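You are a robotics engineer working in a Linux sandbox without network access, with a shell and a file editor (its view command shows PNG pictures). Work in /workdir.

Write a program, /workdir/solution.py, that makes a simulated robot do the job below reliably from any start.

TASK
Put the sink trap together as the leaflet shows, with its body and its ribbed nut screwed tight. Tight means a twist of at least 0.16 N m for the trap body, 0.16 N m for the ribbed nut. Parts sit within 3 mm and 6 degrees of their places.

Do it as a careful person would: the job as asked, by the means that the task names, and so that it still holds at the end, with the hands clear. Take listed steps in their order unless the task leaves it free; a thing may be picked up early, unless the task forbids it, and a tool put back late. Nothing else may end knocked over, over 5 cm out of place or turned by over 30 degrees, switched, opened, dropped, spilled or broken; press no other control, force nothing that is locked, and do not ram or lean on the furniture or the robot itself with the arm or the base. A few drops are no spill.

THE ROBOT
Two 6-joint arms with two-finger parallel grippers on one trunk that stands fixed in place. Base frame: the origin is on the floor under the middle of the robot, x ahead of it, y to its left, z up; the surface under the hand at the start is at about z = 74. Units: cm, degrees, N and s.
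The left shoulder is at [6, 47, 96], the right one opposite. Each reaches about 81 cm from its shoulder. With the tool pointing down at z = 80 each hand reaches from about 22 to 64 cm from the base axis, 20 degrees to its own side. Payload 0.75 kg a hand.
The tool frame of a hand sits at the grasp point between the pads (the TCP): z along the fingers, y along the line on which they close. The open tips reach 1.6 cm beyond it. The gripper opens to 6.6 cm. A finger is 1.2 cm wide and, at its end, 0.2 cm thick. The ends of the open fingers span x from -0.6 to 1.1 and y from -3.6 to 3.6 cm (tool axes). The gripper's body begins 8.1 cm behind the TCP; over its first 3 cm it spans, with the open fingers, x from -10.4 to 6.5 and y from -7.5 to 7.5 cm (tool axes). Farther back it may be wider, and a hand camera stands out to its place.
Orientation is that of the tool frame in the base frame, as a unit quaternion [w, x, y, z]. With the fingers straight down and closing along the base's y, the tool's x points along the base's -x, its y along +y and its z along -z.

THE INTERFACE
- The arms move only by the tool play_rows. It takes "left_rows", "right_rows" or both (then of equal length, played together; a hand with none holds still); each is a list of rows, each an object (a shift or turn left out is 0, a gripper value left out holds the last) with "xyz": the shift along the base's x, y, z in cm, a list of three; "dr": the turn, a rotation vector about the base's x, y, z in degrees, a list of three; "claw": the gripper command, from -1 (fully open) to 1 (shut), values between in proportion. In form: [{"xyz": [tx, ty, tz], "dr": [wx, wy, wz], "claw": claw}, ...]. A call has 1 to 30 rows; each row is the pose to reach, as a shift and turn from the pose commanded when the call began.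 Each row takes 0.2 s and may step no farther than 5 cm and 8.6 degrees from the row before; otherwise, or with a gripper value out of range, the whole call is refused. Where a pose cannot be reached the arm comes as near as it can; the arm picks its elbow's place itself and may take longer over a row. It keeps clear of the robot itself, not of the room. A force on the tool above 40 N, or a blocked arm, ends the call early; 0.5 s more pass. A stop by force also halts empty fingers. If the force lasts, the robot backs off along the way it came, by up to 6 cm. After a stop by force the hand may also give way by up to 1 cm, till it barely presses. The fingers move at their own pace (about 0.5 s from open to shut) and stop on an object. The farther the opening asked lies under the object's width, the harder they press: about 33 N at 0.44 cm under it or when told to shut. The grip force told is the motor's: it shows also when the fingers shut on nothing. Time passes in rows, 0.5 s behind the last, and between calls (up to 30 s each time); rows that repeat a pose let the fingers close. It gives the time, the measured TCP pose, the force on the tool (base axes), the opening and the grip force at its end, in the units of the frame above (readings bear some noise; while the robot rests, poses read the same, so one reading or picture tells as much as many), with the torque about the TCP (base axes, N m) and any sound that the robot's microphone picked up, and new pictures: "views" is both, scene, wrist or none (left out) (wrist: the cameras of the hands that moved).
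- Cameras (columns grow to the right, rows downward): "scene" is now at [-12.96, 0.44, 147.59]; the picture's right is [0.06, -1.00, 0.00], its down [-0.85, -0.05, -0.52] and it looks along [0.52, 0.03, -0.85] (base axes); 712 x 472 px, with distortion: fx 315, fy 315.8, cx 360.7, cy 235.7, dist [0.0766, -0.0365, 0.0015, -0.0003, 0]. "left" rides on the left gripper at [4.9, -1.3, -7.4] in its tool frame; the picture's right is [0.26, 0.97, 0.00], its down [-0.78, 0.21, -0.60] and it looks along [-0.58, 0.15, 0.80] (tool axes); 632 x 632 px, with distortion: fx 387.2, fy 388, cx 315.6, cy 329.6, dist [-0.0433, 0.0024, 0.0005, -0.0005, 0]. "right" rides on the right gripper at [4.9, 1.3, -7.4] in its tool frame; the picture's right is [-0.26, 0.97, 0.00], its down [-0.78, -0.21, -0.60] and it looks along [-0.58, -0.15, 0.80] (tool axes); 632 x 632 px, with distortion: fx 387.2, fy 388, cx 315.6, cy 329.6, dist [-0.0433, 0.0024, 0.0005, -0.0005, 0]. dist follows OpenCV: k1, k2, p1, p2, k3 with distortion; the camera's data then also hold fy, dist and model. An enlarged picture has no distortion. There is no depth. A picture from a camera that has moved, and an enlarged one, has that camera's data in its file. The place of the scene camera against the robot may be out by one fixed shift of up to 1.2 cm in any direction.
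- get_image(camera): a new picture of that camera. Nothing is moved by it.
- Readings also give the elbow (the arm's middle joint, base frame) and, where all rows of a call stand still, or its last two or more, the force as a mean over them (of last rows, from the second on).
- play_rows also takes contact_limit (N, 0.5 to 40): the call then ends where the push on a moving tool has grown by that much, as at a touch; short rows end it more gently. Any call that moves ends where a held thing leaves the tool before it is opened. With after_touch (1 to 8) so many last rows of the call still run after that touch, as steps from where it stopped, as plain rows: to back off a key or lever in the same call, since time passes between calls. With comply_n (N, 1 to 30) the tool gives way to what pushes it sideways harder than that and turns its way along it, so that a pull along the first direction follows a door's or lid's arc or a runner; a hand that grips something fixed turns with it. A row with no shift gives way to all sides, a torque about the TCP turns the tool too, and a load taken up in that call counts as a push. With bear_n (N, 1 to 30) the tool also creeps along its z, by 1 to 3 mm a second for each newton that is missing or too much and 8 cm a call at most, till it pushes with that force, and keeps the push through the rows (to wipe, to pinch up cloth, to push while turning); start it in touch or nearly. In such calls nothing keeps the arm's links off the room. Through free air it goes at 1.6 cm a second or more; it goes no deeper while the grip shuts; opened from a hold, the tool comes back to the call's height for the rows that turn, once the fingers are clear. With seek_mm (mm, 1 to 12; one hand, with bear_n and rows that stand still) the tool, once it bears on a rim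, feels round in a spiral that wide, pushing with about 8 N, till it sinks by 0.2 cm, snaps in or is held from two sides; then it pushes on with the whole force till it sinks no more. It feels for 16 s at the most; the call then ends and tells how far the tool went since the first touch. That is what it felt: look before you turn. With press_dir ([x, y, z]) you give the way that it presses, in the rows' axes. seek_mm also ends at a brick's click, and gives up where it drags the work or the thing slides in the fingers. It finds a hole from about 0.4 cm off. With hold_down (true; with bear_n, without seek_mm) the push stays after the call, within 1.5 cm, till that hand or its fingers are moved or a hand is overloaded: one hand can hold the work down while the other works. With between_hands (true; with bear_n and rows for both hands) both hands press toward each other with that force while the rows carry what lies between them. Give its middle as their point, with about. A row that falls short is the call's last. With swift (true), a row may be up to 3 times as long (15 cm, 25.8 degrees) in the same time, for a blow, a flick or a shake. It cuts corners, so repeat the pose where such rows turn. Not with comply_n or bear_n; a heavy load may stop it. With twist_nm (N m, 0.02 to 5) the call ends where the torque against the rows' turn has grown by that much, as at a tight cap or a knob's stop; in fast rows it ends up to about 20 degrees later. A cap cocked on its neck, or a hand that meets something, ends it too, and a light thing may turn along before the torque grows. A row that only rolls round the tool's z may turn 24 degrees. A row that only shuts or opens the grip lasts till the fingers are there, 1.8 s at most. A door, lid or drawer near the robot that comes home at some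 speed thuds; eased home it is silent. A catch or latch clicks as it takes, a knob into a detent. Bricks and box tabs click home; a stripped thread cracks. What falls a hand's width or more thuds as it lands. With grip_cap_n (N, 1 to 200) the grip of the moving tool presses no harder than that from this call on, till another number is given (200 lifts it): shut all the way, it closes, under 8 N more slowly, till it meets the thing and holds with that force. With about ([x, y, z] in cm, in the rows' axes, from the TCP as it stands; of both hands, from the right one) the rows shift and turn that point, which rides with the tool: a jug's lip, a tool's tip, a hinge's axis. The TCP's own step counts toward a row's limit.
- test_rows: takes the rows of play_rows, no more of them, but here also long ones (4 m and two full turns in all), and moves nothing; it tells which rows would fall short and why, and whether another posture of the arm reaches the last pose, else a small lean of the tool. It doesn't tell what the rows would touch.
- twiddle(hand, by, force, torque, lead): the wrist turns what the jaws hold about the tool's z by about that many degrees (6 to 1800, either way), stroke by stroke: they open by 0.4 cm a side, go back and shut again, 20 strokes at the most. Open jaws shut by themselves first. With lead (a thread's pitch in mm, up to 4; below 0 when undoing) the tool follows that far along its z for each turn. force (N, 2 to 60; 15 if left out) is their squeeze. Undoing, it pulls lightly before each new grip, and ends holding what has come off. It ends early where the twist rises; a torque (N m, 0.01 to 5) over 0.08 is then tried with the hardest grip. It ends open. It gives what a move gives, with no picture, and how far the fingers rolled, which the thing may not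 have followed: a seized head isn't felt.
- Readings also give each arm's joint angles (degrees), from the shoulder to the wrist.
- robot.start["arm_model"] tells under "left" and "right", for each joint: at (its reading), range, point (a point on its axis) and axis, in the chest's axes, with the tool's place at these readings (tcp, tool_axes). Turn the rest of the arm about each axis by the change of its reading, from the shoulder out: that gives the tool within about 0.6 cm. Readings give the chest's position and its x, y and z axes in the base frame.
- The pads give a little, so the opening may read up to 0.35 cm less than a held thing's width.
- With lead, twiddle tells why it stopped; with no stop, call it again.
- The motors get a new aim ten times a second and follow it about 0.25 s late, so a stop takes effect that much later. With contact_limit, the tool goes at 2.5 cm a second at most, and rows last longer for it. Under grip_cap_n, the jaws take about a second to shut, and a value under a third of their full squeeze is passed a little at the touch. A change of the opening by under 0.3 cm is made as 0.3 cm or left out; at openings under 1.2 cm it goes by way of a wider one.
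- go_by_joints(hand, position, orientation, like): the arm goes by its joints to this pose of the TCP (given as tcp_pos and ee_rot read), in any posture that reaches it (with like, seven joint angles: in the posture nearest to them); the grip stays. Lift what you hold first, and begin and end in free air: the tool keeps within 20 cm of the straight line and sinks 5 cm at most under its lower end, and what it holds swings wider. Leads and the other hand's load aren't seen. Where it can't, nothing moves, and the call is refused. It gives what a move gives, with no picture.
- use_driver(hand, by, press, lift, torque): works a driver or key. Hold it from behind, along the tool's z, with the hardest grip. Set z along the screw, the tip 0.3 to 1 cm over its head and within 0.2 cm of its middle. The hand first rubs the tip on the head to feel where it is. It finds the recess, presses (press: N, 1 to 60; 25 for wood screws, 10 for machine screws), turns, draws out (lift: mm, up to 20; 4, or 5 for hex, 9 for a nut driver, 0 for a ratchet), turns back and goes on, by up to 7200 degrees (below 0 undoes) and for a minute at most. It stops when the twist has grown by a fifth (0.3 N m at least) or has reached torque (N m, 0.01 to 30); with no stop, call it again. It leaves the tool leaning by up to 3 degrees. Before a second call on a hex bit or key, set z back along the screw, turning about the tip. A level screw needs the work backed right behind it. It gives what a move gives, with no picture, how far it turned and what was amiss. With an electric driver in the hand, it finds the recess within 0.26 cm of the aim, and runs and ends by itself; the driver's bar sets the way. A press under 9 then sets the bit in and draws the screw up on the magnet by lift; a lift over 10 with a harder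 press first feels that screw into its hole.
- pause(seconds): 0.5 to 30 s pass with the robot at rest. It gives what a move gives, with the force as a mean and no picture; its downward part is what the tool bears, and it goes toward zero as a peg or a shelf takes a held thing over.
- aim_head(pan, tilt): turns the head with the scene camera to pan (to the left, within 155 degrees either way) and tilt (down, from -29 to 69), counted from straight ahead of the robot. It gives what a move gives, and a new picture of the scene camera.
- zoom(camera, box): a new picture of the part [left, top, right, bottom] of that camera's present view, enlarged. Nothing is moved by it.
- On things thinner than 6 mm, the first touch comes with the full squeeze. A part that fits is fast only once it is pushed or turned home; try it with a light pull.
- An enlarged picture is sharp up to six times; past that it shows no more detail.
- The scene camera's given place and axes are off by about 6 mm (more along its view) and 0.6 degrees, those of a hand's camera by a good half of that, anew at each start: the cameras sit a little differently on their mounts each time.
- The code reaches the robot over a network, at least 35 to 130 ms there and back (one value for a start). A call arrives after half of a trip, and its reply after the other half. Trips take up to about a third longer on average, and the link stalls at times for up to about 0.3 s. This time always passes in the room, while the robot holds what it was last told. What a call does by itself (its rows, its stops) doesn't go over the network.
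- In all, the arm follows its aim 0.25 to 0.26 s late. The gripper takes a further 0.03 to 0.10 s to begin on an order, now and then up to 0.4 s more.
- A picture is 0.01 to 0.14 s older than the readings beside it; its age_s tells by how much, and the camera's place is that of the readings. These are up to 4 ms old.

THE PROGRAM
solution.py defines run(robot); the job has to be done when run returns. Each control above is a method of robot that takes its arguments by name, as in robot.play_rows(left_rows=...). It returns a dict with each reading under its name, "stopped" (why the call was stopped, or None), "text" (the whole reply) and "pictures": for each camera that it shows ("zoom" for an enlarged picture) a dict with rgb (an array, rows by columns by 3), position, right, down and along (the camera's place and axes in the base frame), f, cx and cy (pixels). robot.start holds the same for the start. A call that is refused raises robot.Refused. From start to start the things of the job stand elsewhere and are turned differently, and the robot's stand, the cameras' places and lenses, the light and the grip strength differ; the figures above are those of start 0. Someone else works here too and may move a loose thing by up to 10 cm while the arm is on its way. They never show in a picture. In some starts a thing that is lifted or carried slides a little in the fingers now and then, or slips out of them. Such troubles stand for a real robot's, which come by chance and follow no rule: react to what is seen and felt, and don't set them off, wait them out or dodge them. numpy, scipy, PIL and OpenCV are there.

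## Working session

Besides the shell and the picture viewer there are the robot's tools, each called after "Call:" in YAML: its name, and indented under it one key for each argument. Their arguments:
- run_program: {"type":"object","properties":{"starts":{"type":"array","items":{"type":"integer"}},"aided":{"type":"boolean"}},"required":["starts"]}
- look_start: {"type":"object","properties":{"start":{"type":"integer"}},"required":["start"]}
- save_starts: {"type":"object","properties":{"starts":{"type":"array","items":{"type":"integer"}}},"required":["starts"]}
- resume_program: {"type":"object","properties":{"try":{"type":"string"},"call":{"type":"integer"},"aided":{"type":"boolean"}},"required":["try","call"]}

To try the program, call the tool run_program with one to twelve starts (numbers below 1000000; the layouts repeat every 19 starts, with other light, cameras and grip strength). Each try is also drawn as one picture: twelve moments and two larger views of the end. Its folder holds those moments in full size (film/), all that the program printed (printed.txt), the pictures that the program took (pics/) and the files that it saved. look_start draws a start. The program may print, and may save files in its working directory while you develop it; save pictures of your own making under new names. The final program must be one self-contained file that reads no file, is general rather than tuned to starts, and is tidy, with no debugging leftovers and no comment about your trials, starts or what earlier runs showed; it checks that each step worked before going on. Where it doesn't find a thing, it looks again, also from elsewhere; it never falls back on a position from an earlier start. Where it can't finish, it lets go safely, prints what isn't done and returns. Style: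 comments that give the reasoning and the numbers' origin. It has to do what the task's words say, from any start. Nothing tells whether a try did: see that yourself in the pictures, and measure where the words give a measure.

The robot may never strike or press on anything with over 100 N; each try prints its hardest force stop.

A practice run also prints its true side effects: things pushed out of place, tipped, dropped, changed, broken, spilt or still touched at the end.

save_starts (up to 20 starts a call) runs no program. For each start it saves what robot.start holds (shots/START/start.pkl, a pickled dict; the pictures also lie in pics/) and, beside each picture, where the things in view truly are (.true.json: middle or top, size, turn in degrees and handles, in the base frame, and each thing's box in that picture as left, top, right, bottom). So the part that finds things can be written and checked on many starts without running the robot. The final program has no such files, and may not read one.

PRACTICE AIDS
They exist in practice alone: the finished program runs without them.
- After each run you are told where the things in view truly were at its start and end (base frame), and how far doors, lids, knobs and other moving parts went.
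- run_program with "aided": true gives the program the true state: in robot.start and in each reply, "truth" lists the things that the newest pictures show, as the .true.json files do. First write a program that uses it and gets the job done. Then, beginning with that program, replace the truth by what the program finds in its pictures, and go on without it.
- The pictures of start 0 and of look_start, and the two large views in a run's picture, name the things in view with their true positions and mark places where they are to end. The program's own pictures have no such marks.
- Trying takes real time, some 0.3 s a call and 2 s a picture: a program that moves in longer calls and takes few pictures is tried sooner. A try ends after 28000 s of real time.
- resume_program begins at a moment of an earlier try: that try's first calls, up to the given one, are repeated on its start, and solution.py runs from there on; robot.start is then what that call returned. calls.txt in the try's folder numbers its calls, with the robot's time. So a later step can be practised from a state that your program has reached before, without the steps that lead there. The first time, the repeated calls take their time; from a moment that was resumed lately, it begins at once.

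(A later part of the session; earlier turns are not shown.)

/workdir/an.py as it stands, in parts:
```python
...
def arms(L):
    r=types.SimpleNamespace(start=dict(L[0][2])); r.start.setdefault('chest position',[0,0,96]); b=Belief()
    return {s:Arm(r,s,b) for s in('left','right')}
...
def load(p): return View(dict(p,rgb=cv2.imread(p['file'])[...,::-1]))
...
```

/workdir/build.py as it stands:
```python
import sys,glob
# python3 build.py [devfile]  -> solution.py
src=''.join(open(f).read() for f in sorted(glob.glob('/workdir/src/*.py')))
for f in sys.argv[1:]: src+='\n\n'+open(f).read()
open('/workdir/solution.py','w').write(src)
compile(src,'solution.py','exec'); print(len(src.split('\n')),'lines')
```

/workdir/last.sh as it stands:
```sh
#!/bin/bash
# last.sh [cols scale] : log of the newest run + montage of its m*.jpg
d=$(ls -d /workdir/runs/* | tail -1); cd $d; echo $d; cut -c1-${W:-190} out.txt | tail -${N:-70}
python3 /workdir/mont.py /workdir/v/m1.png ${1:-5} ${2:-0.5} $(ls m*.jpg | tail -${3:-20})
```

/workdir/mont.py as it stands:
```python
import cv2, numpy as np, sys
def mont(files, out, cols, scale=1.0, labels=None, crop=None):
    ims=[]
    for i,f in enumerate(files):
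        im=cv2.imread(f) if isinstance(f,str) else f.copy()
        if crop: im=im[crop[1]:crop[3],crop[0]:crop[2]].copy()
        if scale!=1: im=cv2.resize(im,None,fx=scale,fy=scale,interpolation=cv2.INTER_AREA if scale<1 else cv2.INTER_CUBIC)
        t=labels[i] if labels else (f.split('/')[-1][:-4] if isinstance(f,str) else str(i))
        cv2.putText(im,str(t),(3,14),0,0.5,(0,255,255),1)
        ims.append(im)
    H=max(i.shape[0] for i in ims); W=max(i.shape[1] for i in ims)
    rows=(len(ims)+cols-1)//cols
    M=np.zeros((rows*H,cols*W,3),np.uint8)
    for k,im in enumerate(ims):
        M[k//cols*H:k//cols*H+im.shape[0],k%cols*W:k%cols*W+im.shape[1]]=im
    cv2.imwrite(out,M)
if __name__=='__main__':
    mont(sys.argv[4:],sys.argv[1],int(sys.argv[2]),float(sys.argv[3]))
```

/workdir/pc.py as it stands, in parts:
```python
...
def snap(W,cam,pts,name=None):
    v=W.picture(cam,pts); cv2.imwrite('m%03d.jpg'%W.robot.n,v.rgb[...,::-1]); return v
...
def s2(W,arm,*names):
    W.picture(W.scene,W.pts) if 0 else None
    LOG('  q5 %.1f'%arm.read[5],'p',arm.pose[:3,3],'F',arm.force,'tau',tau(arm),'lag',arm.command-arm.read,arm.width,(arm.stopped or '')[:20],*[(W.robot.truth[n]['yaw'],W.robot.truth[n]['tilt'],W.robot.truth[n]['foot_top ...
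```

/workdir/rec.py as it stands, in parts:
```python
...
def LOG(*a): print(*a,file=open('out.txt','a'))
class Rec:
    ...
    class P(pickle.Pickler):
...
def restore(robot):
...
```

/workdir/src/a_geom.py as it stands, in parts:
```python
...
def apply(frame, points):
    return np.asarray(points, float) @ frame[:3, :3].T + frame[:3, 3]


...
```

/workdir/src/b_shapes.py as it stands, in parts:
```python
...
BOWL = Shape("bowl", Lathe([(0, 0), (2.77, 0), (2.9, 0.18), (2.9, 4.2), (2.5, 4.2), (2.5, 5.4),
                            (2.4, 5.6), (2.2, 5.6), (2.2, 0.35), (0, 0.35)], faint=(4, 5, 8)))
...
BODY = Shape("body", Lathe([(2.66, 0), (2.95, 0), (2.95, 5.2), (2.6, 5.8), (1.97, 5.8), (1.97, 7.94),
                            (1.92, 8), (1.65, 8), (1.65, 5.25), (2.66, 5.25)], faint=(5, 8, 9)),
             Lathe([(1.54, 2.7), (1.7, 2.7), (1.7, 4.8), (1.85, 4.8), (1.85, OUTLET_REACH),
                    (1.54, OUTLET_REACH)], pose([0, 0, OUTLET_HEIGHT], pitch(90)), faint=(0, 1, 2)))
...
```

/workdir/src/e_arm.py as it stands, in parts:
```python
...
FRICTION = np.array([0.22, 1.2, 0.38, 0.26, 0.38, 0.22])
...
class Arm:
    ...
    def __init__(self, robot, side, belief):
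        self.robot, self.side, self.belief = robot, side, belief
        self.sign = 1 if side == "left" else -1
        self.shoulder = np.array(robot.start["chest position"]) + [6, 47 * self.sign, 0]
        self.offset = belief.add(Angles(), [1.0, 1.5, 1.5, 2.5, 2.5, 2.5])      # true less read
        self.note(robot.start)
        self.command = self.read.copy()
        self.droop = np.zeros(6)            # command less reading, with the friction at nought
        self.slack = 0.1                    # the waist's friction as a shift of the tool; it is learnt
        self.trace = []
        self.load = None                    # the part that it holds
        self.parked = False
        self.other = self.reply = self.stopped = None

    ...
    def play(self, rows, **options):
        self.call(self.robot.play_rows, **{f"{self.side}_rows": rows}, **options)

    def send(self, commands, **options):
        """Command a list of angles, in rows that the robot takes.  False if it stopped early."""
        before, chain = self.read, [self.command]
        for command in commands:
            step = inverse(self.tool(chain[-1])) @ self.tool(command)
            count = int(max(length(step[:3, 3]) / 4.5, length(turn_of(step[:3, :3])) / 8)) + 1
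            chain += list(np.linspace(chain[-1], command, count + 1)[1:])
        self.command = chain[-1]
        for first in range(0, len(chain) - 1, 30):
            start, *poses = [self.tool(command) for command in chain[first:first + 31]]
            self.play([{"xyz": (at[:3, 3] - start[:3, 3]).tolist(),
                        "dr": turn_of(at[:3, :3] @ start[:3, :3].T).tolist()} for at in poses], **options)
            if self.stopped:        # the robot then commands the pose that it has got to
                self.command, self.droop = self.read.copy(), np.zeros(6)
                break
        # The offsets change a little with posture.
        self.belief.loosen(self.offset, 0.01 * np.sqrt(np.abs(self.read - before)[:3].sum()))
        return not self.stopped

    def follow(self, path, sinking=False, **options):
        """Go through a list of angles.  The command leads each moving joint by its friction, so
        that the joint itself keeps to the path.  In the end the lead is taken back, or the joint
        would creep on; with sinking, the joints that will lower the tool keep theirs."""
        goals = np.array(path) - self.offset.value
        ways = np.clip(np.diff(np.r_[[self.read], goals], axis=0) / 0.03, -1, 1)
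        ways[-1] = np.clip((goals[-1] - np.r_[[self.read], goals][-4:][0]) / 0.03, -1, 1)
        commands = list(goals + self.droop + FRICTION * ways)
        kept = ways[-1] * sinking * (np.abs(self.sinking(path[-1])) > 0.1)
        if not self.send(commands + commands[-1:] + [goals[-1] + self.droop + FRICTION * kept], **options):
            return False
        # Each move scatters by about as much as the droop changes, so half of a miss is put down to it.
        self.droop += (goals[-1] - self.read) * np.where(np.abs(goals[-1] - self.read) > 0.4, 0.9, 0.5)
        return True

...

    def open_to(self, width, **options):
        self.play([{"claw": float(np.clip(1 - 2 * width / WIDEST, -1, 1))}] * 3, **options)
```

```bash
cd /workdir && cut -c1-230 runs/025_start19/out.txt | head -60; cat runs/025_start19/printed.txt | tail -30; python3 an.py 025 left 0 45 | cut -c1-220
```

```text
  q5 -100.8 p [34.08 -1.02 88.26] F [-3.07  4.88  2.01] tau [-0.05 -0.8   0.65 -0.16  1.04 -0.06] lag [ 0.33  0.51  0.21 -1.02 -0.52  0.59] 3.89  (-55.0, 0, 80.3, '') (-58.0, 0, 74.8, [33.9, -1.1])
  q5 -100.8 p [34.08 -1.02 88.25] F [ 4.9 -9.4 11.7] tau [-0.26 -7.14 -5.79 -0.1  -1.92 -0.01] lag [ 0.34  1.03  0.44 -1.06 -0.44  0.6 ] 3.89  (-55.0, 0, 80.3, '') (-58.0, 0, 74.8, [33.9, -1.1])
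  q5 -100.8 p [34.07 -0.99 88.25] F [  6.7 -11.8  16.9] tau [ -0.06 -10.12  -7.92   0.09  -2.38  -0.02] lag [ 0.34  1.77  0.29 -1.06 -0.09  0.6 ] 3.89  (-55.0, 0, 80.3, '') (-58.0, 0, 74.8, [33.9, -1.1])
  q5 -100.9 p [34.06 -0.97 88.24] F [  7.2 -12.9  19.1] tau [ -0.16 -11.57  -9.     0.    -2.75   0.01] lag [ 0.32  2.36  0.41 -1.03  0.03  0.64] 3.89  (-55.0, 0, 80.3, '') (-58.0, 0, 74.8, [33.9, -1.0])
  q5 -40.5 p [34.05 -0.93 88.14] F [-2.9  5.7 13.1] tau [ 0.25 -6.92 -2.49  0.33  1.14 -0.05] lag [-0.11  2.6  -0.14  0.15  0.48  0.22] 3.88  (-115.0, 0, 80.2, '') (-59.0, 0, 74.8, [33.8, -1.0])
  q5 19.9 p [34.07 -0.9  88.06] F [-2.5  2.5 14.1] tau [-0.44 -7.81 -3.58  0.26  0.48 -0.06] lag [-0.41  1.91  1.08  0.91 -0.78 -0.11] 3.89  (-175.0, 1, 80.2, '') (-60.0, 1, 74.8, [33.8, -1.0])
  q5 79.7 p [34.02 -0.99 88.02] F [ 1.  -1.7 15. ] tau [ 0.09 -9.02 -5.32 -0.19 -0.78 -0.06] lag [-0.37 -0.09  4.84  1.04 -4.21  0.09] 3.9  (124.0, 1, 80.1, '') (-64.0, 1, 74.8, [33.8, -0.9])
  q5 139.0 p [33.93 -0.87 87.9 ] F [ 1.7 -2.4 17.7] tau [ 0.19 -9.84 -5.54 -0.05 -0.17 -0.04] lag [ 0.1  -0.51  5.48 -0.23 -5.21  0.74] 3.88  (63.0, 0, 80.1, '') (-64.0, 0, 74.8, [33.8, -0.8])
  q5 139.4 p [33.88 -1.02 88.71] F [-9.2 15.6 -2.9] tau [-0.12  2.62  4.31  0.05  3.27  0.03] lag [ 0.23 -2.77  5.51 -0.5  -5.13  0.1 ] 3.88  (63.0, 1, 80.8, '') (-65.0, 1, 75.5, [33.6, -0.8])
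  q5 139.4 p [33.84 -1.07 88.54] F [ 1.58 -2.85  0.31] tau [-0.05 -0.55 -0.91  0.08 -0.78  0.01] lag [ 0.23 -2.8   5.24 -0.32 -4.78  0.09] 5.48  (63.0, 0, 80.1, '') (-65.0, 0, 74.8, [33.6, -0.8])
back
  q5 -101.4 p [33.81 -1.06 88.74] F [-1.2  4.7 -1. ] tau [0.7  0.75 1.12 0.2  0.78 0.03] lag [ 0.26 -0.46  0.03 -0.88 -0.35  0.26] 5.48  (63.0, 0, 80.1, '') (-65.0, 0, 74.8, [33.6, -0.8])
  q5 -101.4 p [33.8  -1.06 88.73] F [ 3.82 -6.21  2.18] tau [ 0.13 -1.49 -1.89  0.   -1.17 -0.01] lag [ 0.27 -0.46  0.01 -0.87 -0.32  0.26] 3.92  (62.0, 0, 80.1, '') (-65.0, 0, 74.8, [33.7, -0.8])
  q5 -101.4 p [33.79 -1.05 88.73] F [-5.   7.1 -0.7] tau [-0.44  0.5   1.5  -0.21  1.2   0.02] lag [ 0.27  0.15  0.09 -0.87 -0.18  0.26] 3.92  (62.0, 0, 80.1, '') (-66.0, 0, 74.8, [33.7, -0.8])
  q5 -101.4 p [33.79 -1.04 88.72] F [ 2.1 -2.5  6.6] tau [ 0.37 -4.29 -2.93  0.11 -0.92 -0.04] lag [ 0.28  0.65  0.38 -0.92 -0.18  0.27] 3.92  (62.0, 0, 80.1, '') (-66.0, 0, 74.8, [33.7, -0.8])
  q5 -101.4 p [33.77 -1.04 88.7 ] F [  7.  -12.5  15.3] tau [-0.11 -9.45 -7.25 -0.1  -2.51  0.02] lag [ 0.32  1.29  0.38 -0.98  0.04  0.29] 3.92  (62.0, 0, 80.1, '') (-66.0, 0, 74.8, [33.6, -0.8])
  q5 -41.5 p [33.69 -0.82 88.57] F [-1.4  3.6  9. ] tau [ 0.39 -4.82 -1.84  0.3   0.8  -0.09] lag [-0.1   1.88 -0.93  0.06  0.55  0.39] 3.88  (0.0, 0, 80.0, '') (-66.0, 0, 74.8, [33.7, -0.8])
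  q5 18.6 p [34.28 -0.48 88.49] F [-0.7  5.   7. ] tau [ 1.1  -3.64 -1.1   0.87  0.96 -0.07] lag [-0.96  0.52  1.54  0.48 -1.56  0.33] 3.86  (-60.0, 2, 79.9, '') (-67.0, 2, 74.8, [33.7, -0.7])
  q5 78.4 p [34.24 -0.8  88.38] F [-5.9 13.1  2.3] tau [ 0.96 -1.16  1.23  0.53  1.93 -0.08] lag [-0.76 -1.81  5.85  0.52 -4.33  0.51] 3.9  (-123.0, 3, 79.8, '') (-75.0, 3, 74.8, [33.5, -0.5])
  q5 138.3 p [34.03 -0.61 88.19] F [-1.9  6.5  5.7] tau [ 0.95 -2.69 -0.29  0.47  1.42 -0.06] lag [-0.3  -2.37  6.58 -0.5  -5.64  0.56] 3.89  (176.0, 0, 79.9, '') (-75.0, 0, 74.8, [33.5, -0.4])
  q5 138.5 p [33.98 -0.77 88.82] F [-9.2 15.5  0.3] tau [-0.04  0.8   2.67  0.06  3.25 -0.04] lag [ 0.16 -4.77  9.44 -0.23 -7.12  0.22] 3.89  (175.0, 1, 80.5, '') (-75.0, 1, 75.3, [33.3, -0.4])
  q5 138.5 p [33.92 -0.67 88.23] F [ 6.03 -9.98  1.01] tau [ 0.11 -1.33 -2.19  0.09 -2.13 -0.03] lag [ 0.16 -4.69  8.11 -0.25 -6.32  0.26] 5.5  (175.0, 0, 79.9, '') (-75.0, 0, 74.8, [33.1, -0.1])
back
  q5 -101.3 p [34.   -0.68 88.9 ] F [ 2.6 -5.1  2.5] tau [-0.16 -1.53 -1.38 -0.06 -0.78 -0.03] lag [ 0.25 -0.18  0.8  -1.06 -0.96  0.07] 5.5  (175.0, 0, 79.9, '') (-75.0, 0, 74.8, [33.1, -0.1])
  q5 -101.3 p [33.97 -0.72 88.62] F [ 4.56 -7.54  5.53] tau [ 0.08 -3.4  -2.68  0.04 -1.24 -0.02] lag [ 0.27 -0.27  0.43 -0.97 -0.54  0.13] 0.36  (170.0, 11, 79.5, '') (-81.0, 11, 74.5, [31.0, 2.0])
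  q5 -101.3 p [33.96 -0.7  88.63] F [  9.  -14.   11.3] tau [ 0.35 -7.1  -5.49 -0.04 -2.52  0.05] lag [ 0.27  0.21  0.79 -0.98 -0.66  0.08] 0.35  (170.0, 11, 79.6, '') (-81.0, 11, 74.6, [31.0, 1.9])
  q5 -101.3 p [33.94 -0.68 88.62] F [  8.5 -13.3  13.9] tau [ 0.36 -8.53 -6.09  0.01 -2.31 -0.01] lag [ 0.3   0.79  0.91 -1.04 -0.62  0.09] 0.35  (170.0, 11, 79.6, '') (-81.0, 11, 74.6, [31.0, 1.9])
  q5 -101.3 p [33.91 -0.63 88.64] F [-2.8  4.5  9.9] tau [-0.06 -5.46 -2.07 -0.14  1.02  0.  ] lag [ 0.29  1.26  1.27 -1.   -0.82  0.09] 0.35  (170.0, 11, 79.6, '') (-81.0, 10, 74.6, [31.0, 2.0])
  q5 -41.7 p [33.51 -0.72 88.64] F [-9.6 12.4 10.8] tau [-1.1  -4.93 -0.18 -0.4   3.32 -0.1 ] lag [ 0.18  2.52 -1.13  0.42  0.47  0.48] 0.36  (110.0, 13, 79.5, '') (-110.0, 13, 74.5, [32.0, 2.9])
  q5 18.2 p [33.57 -0.66 88.75] F [ 0.3 -2.2 15.3] tau [-0.44 -8.29 -4.05 -0.24  0.46 -0.07] lag [-0.24  0.73  2.55  1.44 -2.21  0.61] 0.37  (47.0, 21, 79.1, '') (-149.0, 21, 74.6, [33.7, 3.4])
  q5 77.6 p [33.55 -0.56 88.9 ] F [ 2.4 -6.5 19.5] tau [ -0.62 -10.55  -5.32  -0.34   0.13  -0.1 ] lag [-0.19 -2.91 10.01  1.31 -7.22  1.16] 0.46  (-5.0, 27, 78.8, '') (-173.0, 27, 74.6, [34.5, 3.2])
  q5 137.9 p [33.64 -0.48 88.92] F [-3.7  3.7 15.2] tau [-0.66 -8.06 -3.18 -0.03  1.57 -0.15] lag [ 0.2  -4.6  13.55 -0.14 -9.32  0.91] 0.7  (-60.0, 32, 77.5, '') (143.0, 32, 74.5, [35.7, 2.6])
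  q5 138.0 p [33.64 -0.48 88.92] F [-4.   4.7 14.7] tau [-0.55 -7.72 -2.91  0.05  1.75 -0.14] lag [ 0.26 -0.34  0.78 -0.98 -0.92  0.17] 0.7  (-60.0, 32, 77.5, '') (143.0, 32, 74.5, [35.7, 2.6])
  q5 138.0 p [33.68 -0.52 89.6 ] F [-2.74  4.47  1.1 ] tau [-0.05 -0.55  0.19 -0.08  0.8   0.  ] lag [ 0.24  1.05 -0.59 -0.99 -0.25  0.16] 5.47  (-30.0, 90, 73.7, '') (150.0, 90, 74.1, [32.8, -0.3])
back
  q5 138.0 p [33.69 -0.52 89.6 ] F [-4.   5.9  0. ] tau [-0.28  0.16  0.71 -0.16  1.1   0.03] lag [   0.25   -0.31    0.72   -0.98   -0.88 -239.34] 5.47  (-30.0, 90, 73.7, '') (150.0, 90, 74.1, [32.8, -0.3])
  q5 138.0 p [33.65 -0.46 88.88] F [-1.06  1.18 -0.19] tau [-0.21  0.08  0.15 -0.12  0.17  0.05] lag [   0.25   -0.36   -0.68   -1.     -0.06 -239.37] 0.0  (-30.0, 90, 73.7, '') (150.0, 90, 74.1, [32.8, -0.3])
  q5 138.0 p [33.63 -0.39 88.89] F [-5.5  8.9  0.2] tau [-0.12  0.34  1.21 -0.07  1.77 -0.02] lag [   0.26    0.18   -0.45   -1.08   -0.21 -239.32] 0.0  (-30.0, 90, 73.7, '') (150.0, 90, 74.1, [32.8, -0.3])
  q5 138.0 p [33.53 -0.25 88.3 ] F [-4.4  7.3  0.4] tau [-0.07  0.14  0.88  0.01  1.39 -0.  ] lag [   0.27   -0.24    0.4    -1.07   -0.78 -239.32] 0.0  (-30.0, 90, 73.7, '') (150.0, 90, 74.1, [32.8, -0.3])
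  q5 138.0 p [33.32  0.04 86.61] F [ 5.7 -9.5  0.2] tau [ 0.11 -0.83 -1.59  0.11 -1.82 -0.06] lag [   0.27    0.33   -2.97   -1.      1.11 -239.34] 0.0  (-30.0, 90, 73.7, '') (150.0, 90, 74.1, [32.8, -0.3])
  q5 175.2 p [33.24  0.06 86.09] F [  8.4 -12.9  -1.2] tau [ 0.46 -0.7  -2.22  0.18 -2.87 -0.03] lag [   0.23    0.72   -4.69   -0.77    2.26 -216.58] 0.0  (-30.0, 90, 73.7, '') (150.0, 90, 74.1, [32.8, -0.3])
  q5 175.3 p [33.25  0.04 86.28] F [-3.6  5.2 -3.5] tau [-0.22  2.2   1.64  0.06  0.73 -0.07] lag [   0.22    0.74   -4.26   -0.69    1.92 -156.62] 0.0  (-30.0, 90, 73.7, '') (150.0, 90, 74.1, [32.8, -0.3])
  q5 175.2 p [33.46 -0.35 87.68] F [-5.   9.7 -0.7] tau [ 0.29  0.98  1.56  0.18  1.79 -0.01] lag [  0.26  -0.06   0.38  -0.69  -0.32 -96.59] 0.0  (-30.0, 90, 73.7, '') (150.0, 90, 74.1, [32.8, -0.3])
  q5 175.3 p [33.38 -0.39 87.67] F [-0.4  0.   2.2] tau [-0.16 -1.16 -0.49 -0.01  0.17 -0.05] lag [  0.25  -0.44   1.2   -0.39  -0.83 -36.62] 0.0  (-30.0, 90, 73.7, '') (150.0, 90, 74.1, [32.8, -0.3])
  q5 94.0 p [33.15 -0.2  87.26] F [-2.6  3.4  0. ] tau [-0.34  0.24  0.5  -0.15  0.69  0.05] lag [   0.45   -2.06    3.24   -1.21   -2.9  -134.13] 0.0  (-30.0, 90, 73.7, '') (150.0, 90, 74.1, [32.8, -0.3])
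  q5 94.1 p [33.13 -0.16 86.85] F [-0.75  1.35 -1.02] tau [ 0.04  0.4   0.19  0.02 -0.05 -0.01] lag [   0.44   -2.14    2.54   -1.22   -2.43 -134.21] 5.47  (-30.0, 90, 73.7, '') (150.0, 90, 74.1, [32.8, -0.3])
  File "solution.py", line 1241, in run
    try: probe(robot)
         ~~~~~^^^^^^^
  File "solution.py", line 1343, in probe
    arm.follow([np.r_[arm.angles[:5],q0[5]]]); LOG('back'); s2(W,arm,*N)
    ~~~~~~~~~~^^^^^^^^^^^^^^^^^^^^^^^^^^^^^^^
  File "solution.py", line 738, in follow
    if not self.send(commands + commands[-1:] + [goals[-1] + self.droop + FRICTION * kept], **options):
           ~~~~~~~~~^^^^^^^^^^^^^^^^^^^^^^^^^^^^^^^^^^^^^^^^^^^^^^^^^^^^^^^^^^^^^^^^^^^^^^^^^^^^^^^^^^
  File "solution.py", line 720, in send
    self.play([{"xyz": (at[:3, 3] - start[:3, 3]).tolist(),
    ~~~~~~~~~^^^^^^^^^^^^^^^^^^^^^^^^^^^^^^^^^^^^^^^^^^^^^^
                "dr": turn_of(at[:3, :3] @ start[:3, :3].T).tolist()} for at in poses], **options)
                ^^^^^^^^^^^^^^^^^^^^^^^^^^^^^^^^^^^^^^^^^^^^^^^^^^^^^^^^^^^^^^^^^^^^^^^^^^^^^^^^^^
  File "solution.py", line 708, in play
    self.call(self.robot.play_rows, **{f"{self.side}_rows": rows}, **options)
    ~~~~~~~~~^^^^^^^^^^^^^^^^^^^^^^^^^^^^^^^^^^^^^^^^^^^^^^^^^^^^^^^^^^^^^^^^
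  File "solution.py", line 702, in call
    self.reply = control(**arguments)
                 ~~~~~~~^^^^^^^^^^^^^
  File "solution.py", line 1163, in call
    s.n+=1; r=getattr(s.r,name)(**kw); s.keep(name,kw,r); return r
              ~~~~~~~~~~~~~~~~~^^^^^^
           ~~~~~~~~~~~~^^
Refused: row 1 steps farther than a row can; nothing moved
0 start 290.0 1 [0. 0. 0.]  | [33.98 -1.1  88.4 ] [ -59.94   47.18   49.82    0.33   83.57 -100.82] [ 1.01 -2.43  3.03] [0.13 0.14 0.01] 5.54 0.1 
1 play_ 291.3 3 [0. 0. 0.] 1.0 | [33.99 -1.1  88.39] [-0.01  0.01 -0.01  0.05 -0.01 -0.01] [-3.07  4.88  2.01] [-0.16  0.04  0.06] 3.89 32.9 
2 play_ 292.3 2 [-0.1   0.17 -0.64]  | [33.99 -1.1  88.38] [-0.01 -0.03  0.07  0.04 -0.07 -0.01] [ 4.9 -9.4 11.7] [0.14 0.11 0.01] 3.89 33.3 
3 play_ 293.2 2 [-0.11  0.18 -0.63]  | [33.98 -1.07 88.38] [ 0.01 -0.24  0.45 -0.01 -0.36  0.  ] [  6.7 -11.8  16.9] [0.31 0.08 0.02] 3.89 33.2 
4 play_ 294.2 2 [-0.11  0.19 -0.63]  | [33.97 -1.05 88.37] [ 0.01 -0.09  0.18 -0.03 -0.11 -0.05] [  7.2 -12.9  19.1] [ 0.16  0.07 -0.01] 3.89 33.2 
5 play_ 296.6 9 [-0.    0.   -0.05]  | [33.96 -1.01 88.27] [ 0.43 -0.22  0.6  -1.18 -0.53 60.42] [-2.9  5.7 13.1] [ 0.03 -0.33  0.05] 3.88 33.0 
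6 play_ 298.9 9 [-0.    0.   -0.05]  | [33.98 -0.98 88.19] [ 0.3   0.71 -1.16 -0.76  1.18 60.34] [-2.5  2.5 14.1] [ 0.05 -0.57  0.06] 3.89 33.7 
7 play_ 301.3 9 [-0.    0.   -0.05]  | [33.93 -1.08 88.15] [-0.04  2.02 -3.7  -0.13  3.35 59.8 ] [ 1.  -1.7 15. ] [-0.5  -0.19  0.08] 3.9 33.1 
8 play_ 303.7 9 [-0.    0.   -0.05]  | [33.84 -0.95 88.03] [-0.47  0.43 -0.58  1.27  0.91 59.35] [ 1.7 -2.4 17.7] [0.14 0.16 0.04] 3.88 33.1 
10 play_ 304.7 2 [ 0.21 -0.54  2.97]  | [33.79 -1.1  88.84] [ 0.02  2.33 -5.91 -0.41  5.29  0.38] [-9.2 15.6 -2.9] [-0.22 -0.19 -0.03] 3.88 32.8 
11 play_ 307.0 3 [0. 0. 0.] -0.6666666666666667 | [33.75 -1.15 88.67] [ 0.    0.03  0.26 -0.18 -0.35  0.  ] [ 1.58 -2.85  0.31] [-0.07 -0.15 -0.02] 5.48 0.0 
12 play_ 310.9 17 [-0.1  -0.18  0.64]  | [33.72 -1.14 88.87] [  -0.01    0.03   -0.43   -0.04    0.51 -240.79] [-1.2  4.7 -1. ] [-0.15 -0.01 -0.02] 5.48 0.0 
13 play_ 312.3 3 [0. 0. 0.] 1.0 | [33.71 -1.14 88.86] [-0.   -0.    0.02 -0.01 -0.02 -0.  ] [ 3.82 -6.21  2.18] [0.2  0.14 0.01] 3.92 33.1 
14 play_ 313.2 2 [-0.09  0.15 -0.63]  | [33.7  -1.13 88.86] [-0.   -0.11  0.22 -0.   -0.15 -0.  ] [-5.   7.1 -0.7] [-0.47 -0.2   0.  ] 3.92 33.3 
15 play_ 314.2 2 [-0.09  0.15 -0.63]  | [33.7  -1.13 88.85] [-0.01  0.    0.01  0.05  0.   -0.  ] [ 2.1 -2.5  6.6] [-0.33 -0.22  0.05] 3.92 33.2 
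16 play_ 315.2 2 [-0.09  0.16 -0.63]  | [33.68 -1.12 88.83] [-0.04 -0.14  0.3   0.06 -0.22 -0.02] [  7.  -12.5  15.3] [ 0.06  0.03 -0.02] 3.92 32.8 
17 play_ 317.5 9 [-0.    0.   -0.05]  | [33.6 -0.9 88.7] [ 0.42 -0.58  1.38 -1.04 -0.6  59.9 ] [-1.4  3.6  9. ] [ 0.02 -0.27  0.07] 3.88 31.9 
18 play_ 319.9 9 [-0.    0.   -0.05]  | [34.2  -0.56 88.62] [ 0.87  1.37 -2.39 -0.42  2.03 60.06] [-0.7  5.   7. ] [ 0.18 -0.51  0.02] 3.86 30.8 
19 play_ 322.2 9 [-0.    0.   -0.05]  | [34.16 -0.89 88.51] [-0.2   2.34 -4.23 -0.04  2.69 59.82] [-5.9 13.1  2.3] [-0.71 -0.67  0.1 ] 3.9 32.0 
20 play_ 324.6 9 [-0.    0.   -0.05]  | [33.94 -0.7  88.32] [-0.46  0.56 -0.65  1.02  1.21 59.95] [-1.9  6.5  5.7] [ 0.05 -0.16  0.04] 3.89 31.4 
22 play_ 325.6 2 [ 0.49 -0.03  1.54]  | [33.9  -0.86 88.95] [ 0.1   4.32 -9.45 -0.67  6.83  0.15] [-9.2 15.5  0.3] [-0.23 -0.2   0.04] 3.89 32.4 
23 play_ 327.5 3 [0. 0. 0.] -0.6666666666666667 | [33.84 -0.76 88.36] [-0.   -0.07  1.32  0.02 -0.8  -0.04] [ 6.03 -9.98  1.01] [ 0.15 -0.01  0.01] 5.5 0.1 
24 play_ 331.6 18 [-0.1  -0.06  0.04]  | [33.92 -0.77 89.03] [   0.01   -0.27   -0.81    0.16    0.66 -239.74] [ 2.6 -5.1  2.5] [0.23 0.11 0.02] 5.5 0.0 
25 play_ 333.2 3 [0. 0. 0.] 1.0 | [33.89 -0.82 88.75] [-0.02  0.09  0.37 -0.09 -0.42 -0.06] [ 4.56 -7.54  5.53] [0.29 0.1  0.  ] 0.36 33.1 
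26 play_ 334.1 2 [-0.08  0.13 -0.62]  | [33.88 -0.79 88.76] [ 0.    0.02 -0.06  0.01  0.12  0.06] [  9.  -14.   11.3] [ 0.27  0.24 -0.05] 0.35 32.9 
27 play_ 335.1 2 [-0.09  0.14 -0.62]  | [33.86 -0.77 88.75] [-0.03 -0.08  0.18  0.06 -0.04 -0.01] [  8.5 -13.3  13.9] [0.26 0.15 0.  ] 0.35 33.1 
28 play_ 336.0 2 [-0.09  0.15 -0.62]  | [33.83 -0.73 88.77] [ 0.01  0.02 -0.06 -0.04  0.2  -0.  ] [-2.8  4.5  9.9] [-0.35 -0.15  0.02] 0.35 33.0 
29 play_ 338.4 9 [-0.    0.   -0.05]  | [33.43 -0.81 88.77] [ 0.11 -1.28  2.53 -1.43 -1.4  59.62] [-9.6 12.4 10.8] [-0.05 -0.13  0.09] 0.36 33.4 
30 play_ 340.7 9 [-0.    0.   -0.05]  | [33.49 -0.76 88.88] [ 0.43  1.78 -3.56 -1.02  2.57 59.87] [ 0.3 -2.2 15.3] [0.32 0.02 0.02] 0.37 33.3 
31 play_ 343.1 9 [-0.    0.   -0.05]  | [33.47 -0.66 89.03] [-0.06  3.62 -7.31  0.13  4.89 59.46] [ 2.4 -6.5 19.5] [0.64 0.2  0.02] 0.46 33.2 
32 play_ 345.4 9 [-0.    0.01 -0.05]  | [33.56 -0.58 89.05] [-0.38  1.61 -3.29  1.46  1.92 60.26] [-3.7  3.7 15.2] [ 0.12 -0.32  0.08] 0.7 32.4 
34 play_ 346.3 2 [-0.04 -0.27  2.25]  | [33.56 -0.58 89.05] [ 0.    0.03 -0.07  0.    0.03  0.05] [-4.   4.7 14.7] [ 0.14 -0.35  0.06] 0.7 32.7 
35 play_ 348.7 3 [0. 0. 0.] -0.6666666666666667 | [33.6  -0.62 89.73] [ 0.02 -1.39  1.37  0.   -0.67  0.01] [-2.74  4.47  1.1 ] [-0.26 -0.09  0.02] 5.47 0.0 
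36 play_ 349.4 18 [ 0.04 -0.04  0.68]  | [33.61 -0.62 89.73] [ 0.01  0.   -0.    0.   -0.01  0.  ] [-4.   5.9  0. ] [-0.29 -0.08  0.  ] 5.47 0.1 
37 play_ 350.8 3 [0. 0. 0.] 1.0 | [33.57 -0.56 89.01] [-0.    0.04  1.4   0.01 -0.83  0.03] [-1.06  1.18 -0.19] [-0.14 -0.02 -0.03] 0.0 24.0 
38 play_ 351.7 2 [-0.07  0.11 -0.61]  | [33.55 -0.49 89.02] [-0.01 -0.03  0.07  0.08  0.16 -0.05] [-5.5  8.9  0.2] [-0.26 -0.11  0.04] 0.0 24.6 
39 play_ 352.7 2 [-0.07  0.12 -0.61]  | [33.45 -0.36 88.43] [-0.02  0.92 -0.55 -0.01  0.57 -0.  ] [-4.4  7.3  0.4] [-0.23 -0.17  0.01] 0.0 24.4 
40 play_ 353.6 2 [-0.08  0.13 -0.61]  | [33.24 -0.06 86.74] [ 0.   -0.07  3.67 -0.07 -1.89  0.02] [ 5.7 -9.5  0.2] [0.31 0.07 0.02] 0.0 24.3 
41 play_ 355.4 9 [ 0.   -0.   -0.05]  | [33.17 -0.04 86.22] [ 0.04 -0.43  1.89 -0.23 -1.29 37.25] [  8.4 -12.9  -1.2] [0.16 0.03 0.01] 0.0 23.9 
42 play_ 356.1 9 [ 0.   -0.   -0.05]  | [33.17 -0.06 86.41] [ 0.01 -0.04 -0.3  -0.07  0.23  0.04] [-3.6  5.2 -3.5] [-0.21 -0.24  0.06] 0.0 25.0 
43 play_ 356.9 9 [ 0.   -0.   -0.05]  | [33.38 -0.45 87.81] [-0.03  0.78 -4.51 -0.    2.13 -0.02] [-5.   9.7 -0.7] [-0.22 -0.2   0.01] 0.0 24.2 
44 play_ 357.6 9 [ 0.   -0.   -0.05]  | [33.3  -0.49 87.8 ] [ 0.    0.31 -0.58 -0.29  0.34  0.03] [-0.4  0.   2.2] [ 0.06 -0.05  0.03] 0.0 24.2 
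```

View /workdir/start0/pics/000_scene.png

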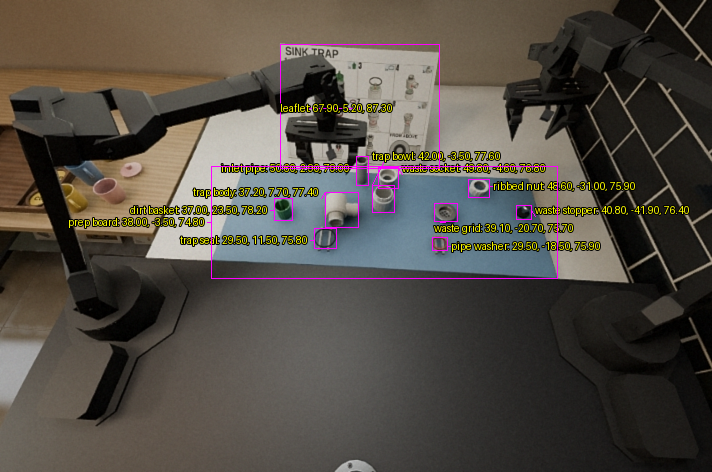

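```bash
cd /workdir && python3 - <<'E'
s=open('src/e_arm.py').read()
s=s.replace("""        self.droop = np.zeros(6)            # command less reading, with the friction at nought
""","")
s=s.replace("self.command, self.droop = self.read.copy(), np.zeros(6)","self.command = self.read.copy()")
s=s.replace("commands = list(goals + self.droop + FRICTION * ways)","commands = list(goals + FRICTION * ways)")
s=s.replace("[goals[-1] + self.droop + FRICTION * kept]","[goals[-1] + FRICTION * kept]")
s=s.replace("""        # Each move scatters by about as much as the droop changes, so half of a miss is put down to it.
        self.droop += (goals[-1] - self.read) * np.where(np.abs(goals[-1] - self.read) > 0.4, 0.9, 0.5)
""","""        # A small miss is half the joint's sticking and half the robot's own command straying.
        miss = self.read - goals[-1]
        self.command += miss * np.where(np.abs(miss) > 0.4, 0.9, 0.5)
""")
s=s.replace("""    def open_to(self""","""    def roll(self, angle, step=20, **options):
        \"\"\"Turn the tool about its own z, after rows that stand still while a press builds up.\"\"\"
        axis, count = self.read_pose[:3, 2], int(abs(angle) / step) + 1
        rows = [{"dr": (axis * angle * i / count).tolist()} for i in range(1, count + 1)]
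        self.play([{"xyz": [0, 0, 0]}] * 4 * ("bear_n" in options) + rows, **options)
        self.command = self.read.copy()

    def open_to(self""")
open('src/e_arm.py','w').write(s)
E
cat > p6.py <<'E'
def probe(robot):
    W,label,_=restore(robot); P=W.parts; part=P[BODY]; bowl=P[BOWL]; arm=W.arms[0]
    for a in W.arms: a.command=a.command-a.droop
    W.pts=apply(bowl.pose,[(x,y,z) for x in(-4,4) for y in(-4,4) for z in(0,15)]); N=('body','bowl')
    q0=arm.read.copy()
    for stroke in range(6):
        arm.open_to(0); s2(W,arm,*N)
        if abs(arm.width-3.9)>.2: break
        arm.roll(240,bear_n=12,twist_nm=.25); stopped=arm.stopped; LOG(arm.reply['text'][:400]); snap(W,arm.other.camera,W.pts); s2(W,arm,*N); LOG('q',arm.read-q0)
        arm.open_to(5.5); snap(W,arm.other.camera,W.pts); s2(W,arm,*N)
        if stopped: break
        arm.roll(q0[5]-arm.read[5]); LOG('back'); s2(W,arm,*N);LOG('q',arm.read-q0)
E
python3 build.py rec.py pc.py p6.py; ls runs/024_start19/state*
```

```text
1348 lines
runs/024_start19/state_290.00_33.94_-1.09.pkl
```

Call:
resume_program:
  try: "024_start19"
  call: 173
  aided: true

```text
start 19: the program ran to its end; ended at 302 s after 7 calls; force stops 0; side effects: bt body is still touched; picture: runs/026_start19/film.png
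truly, at the start (base frame, cm): dirt basket middle [37.0, 23.5, 78.2], turned -110.0 degrees; trap seal middle [29.5, 11.5, 75.8], turned -90.0 degrees; inlet pipe middle [50.6, 2.9, 79.0], turned 33.0 degrees; pipe washer middle [29.5, -18.5, 75.9], turned -90.0 degrees; waste socket middle [49.8, -4.6, 76.8], turned 69.0 degrees; waste grid middle [39.1, -20.7, 75.7], turned 122.0 degrees; waste stopper middle [40.8, -41.9, 76.4], turned 60.0 degrees; trap body middle [37.2, 7.7, 77.4], turned -85.0 degrees; ribbed nut middle [48.6, -31.0, 75.9], turned 177.0 degrees; trap bowl middle [42.0, -3.5, 77.6], turned -90.0 degrees; prep board middle [38.0, -3.5, 74.8], turned -90.0 degrees; leaflet middle [67.9, 5.2, 87.3], turned -92.0 degrees
truly, at the end (base frame, cm): trap seal middle [34.0, -1.2, 79.2], turned 123.0 degrees; inlet pipe middle [50.6, 2.9, 79.0], turned 33.0 degrees; pipe washer middle [29.5, -18.5, 75.9], turned -90.0 degrees; waste socket middle [49.8, -4.6, 76.8], turned 70.0 degrees; waste grid middle [39.1, -20.7, 75.7], turned 122.0 degrees; waste stopper middle [40.8, -41.9, 76.4], turned 60.0 degrees; trap body middle [34.3, -2.6, 84.3], turned -79.0 degrees; ribbed nut middle [48.6, -31.0, 75.9], turned 177.0 degrees; trap bowl middle [34.1, -1.2, 77.6], turned -60.0 degrees; prep board middle [38.0, -3.5, 74.8], turned -90.0 degrees; leaflet middle [67.9, 5.2, 87.3], turned -92.0 degrees
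```

```bash
cd /workdir && W=260 N=90 ./last.sh 6 0.35 12
```

```text
/workdir/runs/026_start19
  q5 -100.8 p [34.08 -1.02 88.26] F [-3.07  4.88  2.01] tau [-0.05 -0.8   0.65 -0.16  1.04 -0.06] lag [ 0.08  0.94  0.61 -0.1  -0.68  0.11] 3.89  (-55.0, 0, 80.3, '') (-58.0, 0, 74.8, [33.9, -1.1])
time_s: 295.3
left_tcp_pos: [34.12, -1.36, 88.13]
left_ee_rot: [-0.005, 0.987, -0.16, 0.005]
left_force: [1.5, -2.3, 17.4]
left_torque: [0.1, 0.24, 0.09]
left_gripper_width: 3.88
left_grasp_force: 32.7
left_joint angles: [60.1, 47.7, 0.0, 49.4, -0.8, 83.0, -138.3]
left_elbow: [19.09, 24.31, 111.8]
right_tcp_pos: [34.6, -17.6, 82.74]
right_ee_rot: [-0.174, 0.733, -0.619, -0.222]
right_force: [0.3, 
  q5 138.3 p [34.21 -1.28 87.99] F [ 1.5 -2.3 17.4] tau [ 0.17 -9.74 -5.62 -0.09 -0.33 -0.09] lag [0. 0. 0. 0. 0. 0.] 3.88  (65.0, 1, 80.1, '') (-60.0, 1, 74.8, [34.1, -1.2])
q [ -0.17   0.5   -0.41   0.46  -0.55 239.07]
  q5 138.7 p [34.23 -1.31 88.01] F [ 4.33 -6.9   2.15] tau [ 0.14 -1.61 -2.33  0.   -1.39  0.01] lag [ 0.02  0.03 -0.03 -0.06  0.13 -0.42] 5.48  (65.0, 0, 80.1, '') (-61.0, 0, 74.8, [34.1, -1.1])
back
  q5 -99.9 p [34.26 -1.   87.06] F [-5.3 11.1  8.1] tau [ 0.51 -3.52  0.57  0.17  2.34  0.07] lag [0. 0. 0. 0. 0. 0.] 5.68  (-79.0, 0, 80.3, '') (-60.0, 0, 74.8, [34.1, -1.1])
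q [-0.21 -0.52  3.31  1.11 -4.04  0.96]
  q5 -100.5 p [34.26 -1.01 87.07] F [-0.9   2.42 11.49] tau [ 0.23 -5.94 -2.55  0.06  0.72  0.03] lag [ 0.02  0.02 -0.02 -0.03  0.04  0.67] 5.62  (-79.0, 0, 80.3, '') (-60.0, 0, 74.8, [34.1, -1.2])
```

```bash
cd /workdir && python3 - <<'E'
import pickle
L=pickle.load(open('runs/026_start19/log.pkl','rb'))
for n,k,r in L[1:]:
    print('---',n,{a:(b if not isinstance(b,list) else (len(b),b[-1])) for a,b in k.items()})
    print('\n'.join(l for l in r['text'].split('\n') if not l.startswith('right_') and not l.startswith('chest') and not l.startswith('head'))[:700])
E
```

```text
--- play_rows {'left_rows': (3, {'claw': 1.0})}
time_s: 291.3
left_tcp_pos: [33.99, -1.1, 88.39]
left_ee_rot: [0.002, -0.349, 0.937, 0.006]
left_force: [-4.3, 6.0, 2.1]
left_mean force: [-3.07, 4.88, 2.01]
left_torque: [-0.16, 0.04, 0.06]
left_gripper_width: 3.89
left_grasp_force: 32.9
left_joint angles: [60.0, 47.2, 0.0, 49.8, -0.4, 83.5, 100.8]
left_elbow: [19.0, 24.4, 112.0]
left joints allow a turn about the tool's z of: [270.0, -70.0]
--- play_rows {'left_rows': (17, {'dr': [0.15899956609405413, 2.855863516944182, -239.98295515038265]}), 'bear_n': 12, 'twist_nm': 0.25}
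time_s: 295.3
left_tcp_pos: [34.12, -1.36, 88.13]
left_ee_rot: [-0.005, 0.987, -0.16, 0.005]
left_force: [1.5, -2.3, 17.4]
left_torque: [0.1, 0.24, 0.09]
left_gripper_width: 3.88
left_grasp_force: 32.7
left_joint angles: [60.1, 47.7, 0.0, 49.4, -0.8, 83.0, -138.3]
left_elbow: [19.09, 24.31, 111.8]
left joints allow a turn about the tool's z of: [30.0, -310.0]
--- zoom {'camera': 'right', 'box': (4, 607)}
1.92 times; it has an f, cx and cy of its own
--- play_rows {'left_rows': (3, {'claw': -0.6666666666666667})}
time_s: 297.6
left_tcp_pos: [34.14, -1.39, 88.14]
left_ee_rot: [-0.004, 0.986, -0.164, 0.006]
left_force: [4.1, -6.8, 2.4]
left_mean force: [4.33, -6.9, 2.15]
left_torque: [0.17, 0.18, -0.01]
left_gripper_width: 5.48
left_grasp_force: 0.0
left_joint angles: [60.1, 47.6, 0.0, 49.4, -0.9, 82.9, -138.7]
left_elbow: [18.99, 24.3, 111.79]
left joints allow a turn about the tool's z of: [30.0, -310.0]
--- zoom {'camera': 'right', 'box': (4, 607)}
1.92 times; it has an f, cx and cy of its own
--- play_rows {'left_rows': (12, {'dr': [-3.119100015006866, -1.6850428694725672, 239.46647072810023]})}
time_s: 300.6
left_tcp_pos: [34.17, -1.08, 87.2]
left_ee_rot: [0.014, -0.338, 0.941, -0.004]
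left_force: [-5.3, 11.1, 8.1]
left_torque: [-0.1, 0.0, -0.07]
left_gripper_width: 5.68
left_grasp_force: 10.3
left_joint angles: [60.1, 46.7, 0.0, 53.1, -1.4, 79.5, 99.8]
left_elbow: [18.91, 24.5, 112.21]
left joints allow a turn about the tool's z of: [270.0, -70.0]
--- play_rows {'left_rows': (3, {'claw': 1.0})}
time_s: 301.9
left_tcp_pos: [34.17, -1.09, 87.21]
left_ee_rot: [0.014, -0.343, 0.939, -0.004]
left_force: [1.0, 0.8, 11.4]
left_mean force: [-0.9, 2.42, 11.49]
left_torque: [0.17, 0.19, -0.02]
left_gripper_width: 5.62
left_grasp_force: 30.9
left_joint angles: [60.2, 46.7, 0.0, 53.1, -1.4, 79.4, 100.5]
left_elbow: [18.91, 24.5, 112.21]
left joints allow a turn about the tool's z of: [270.0, -70.0]
```

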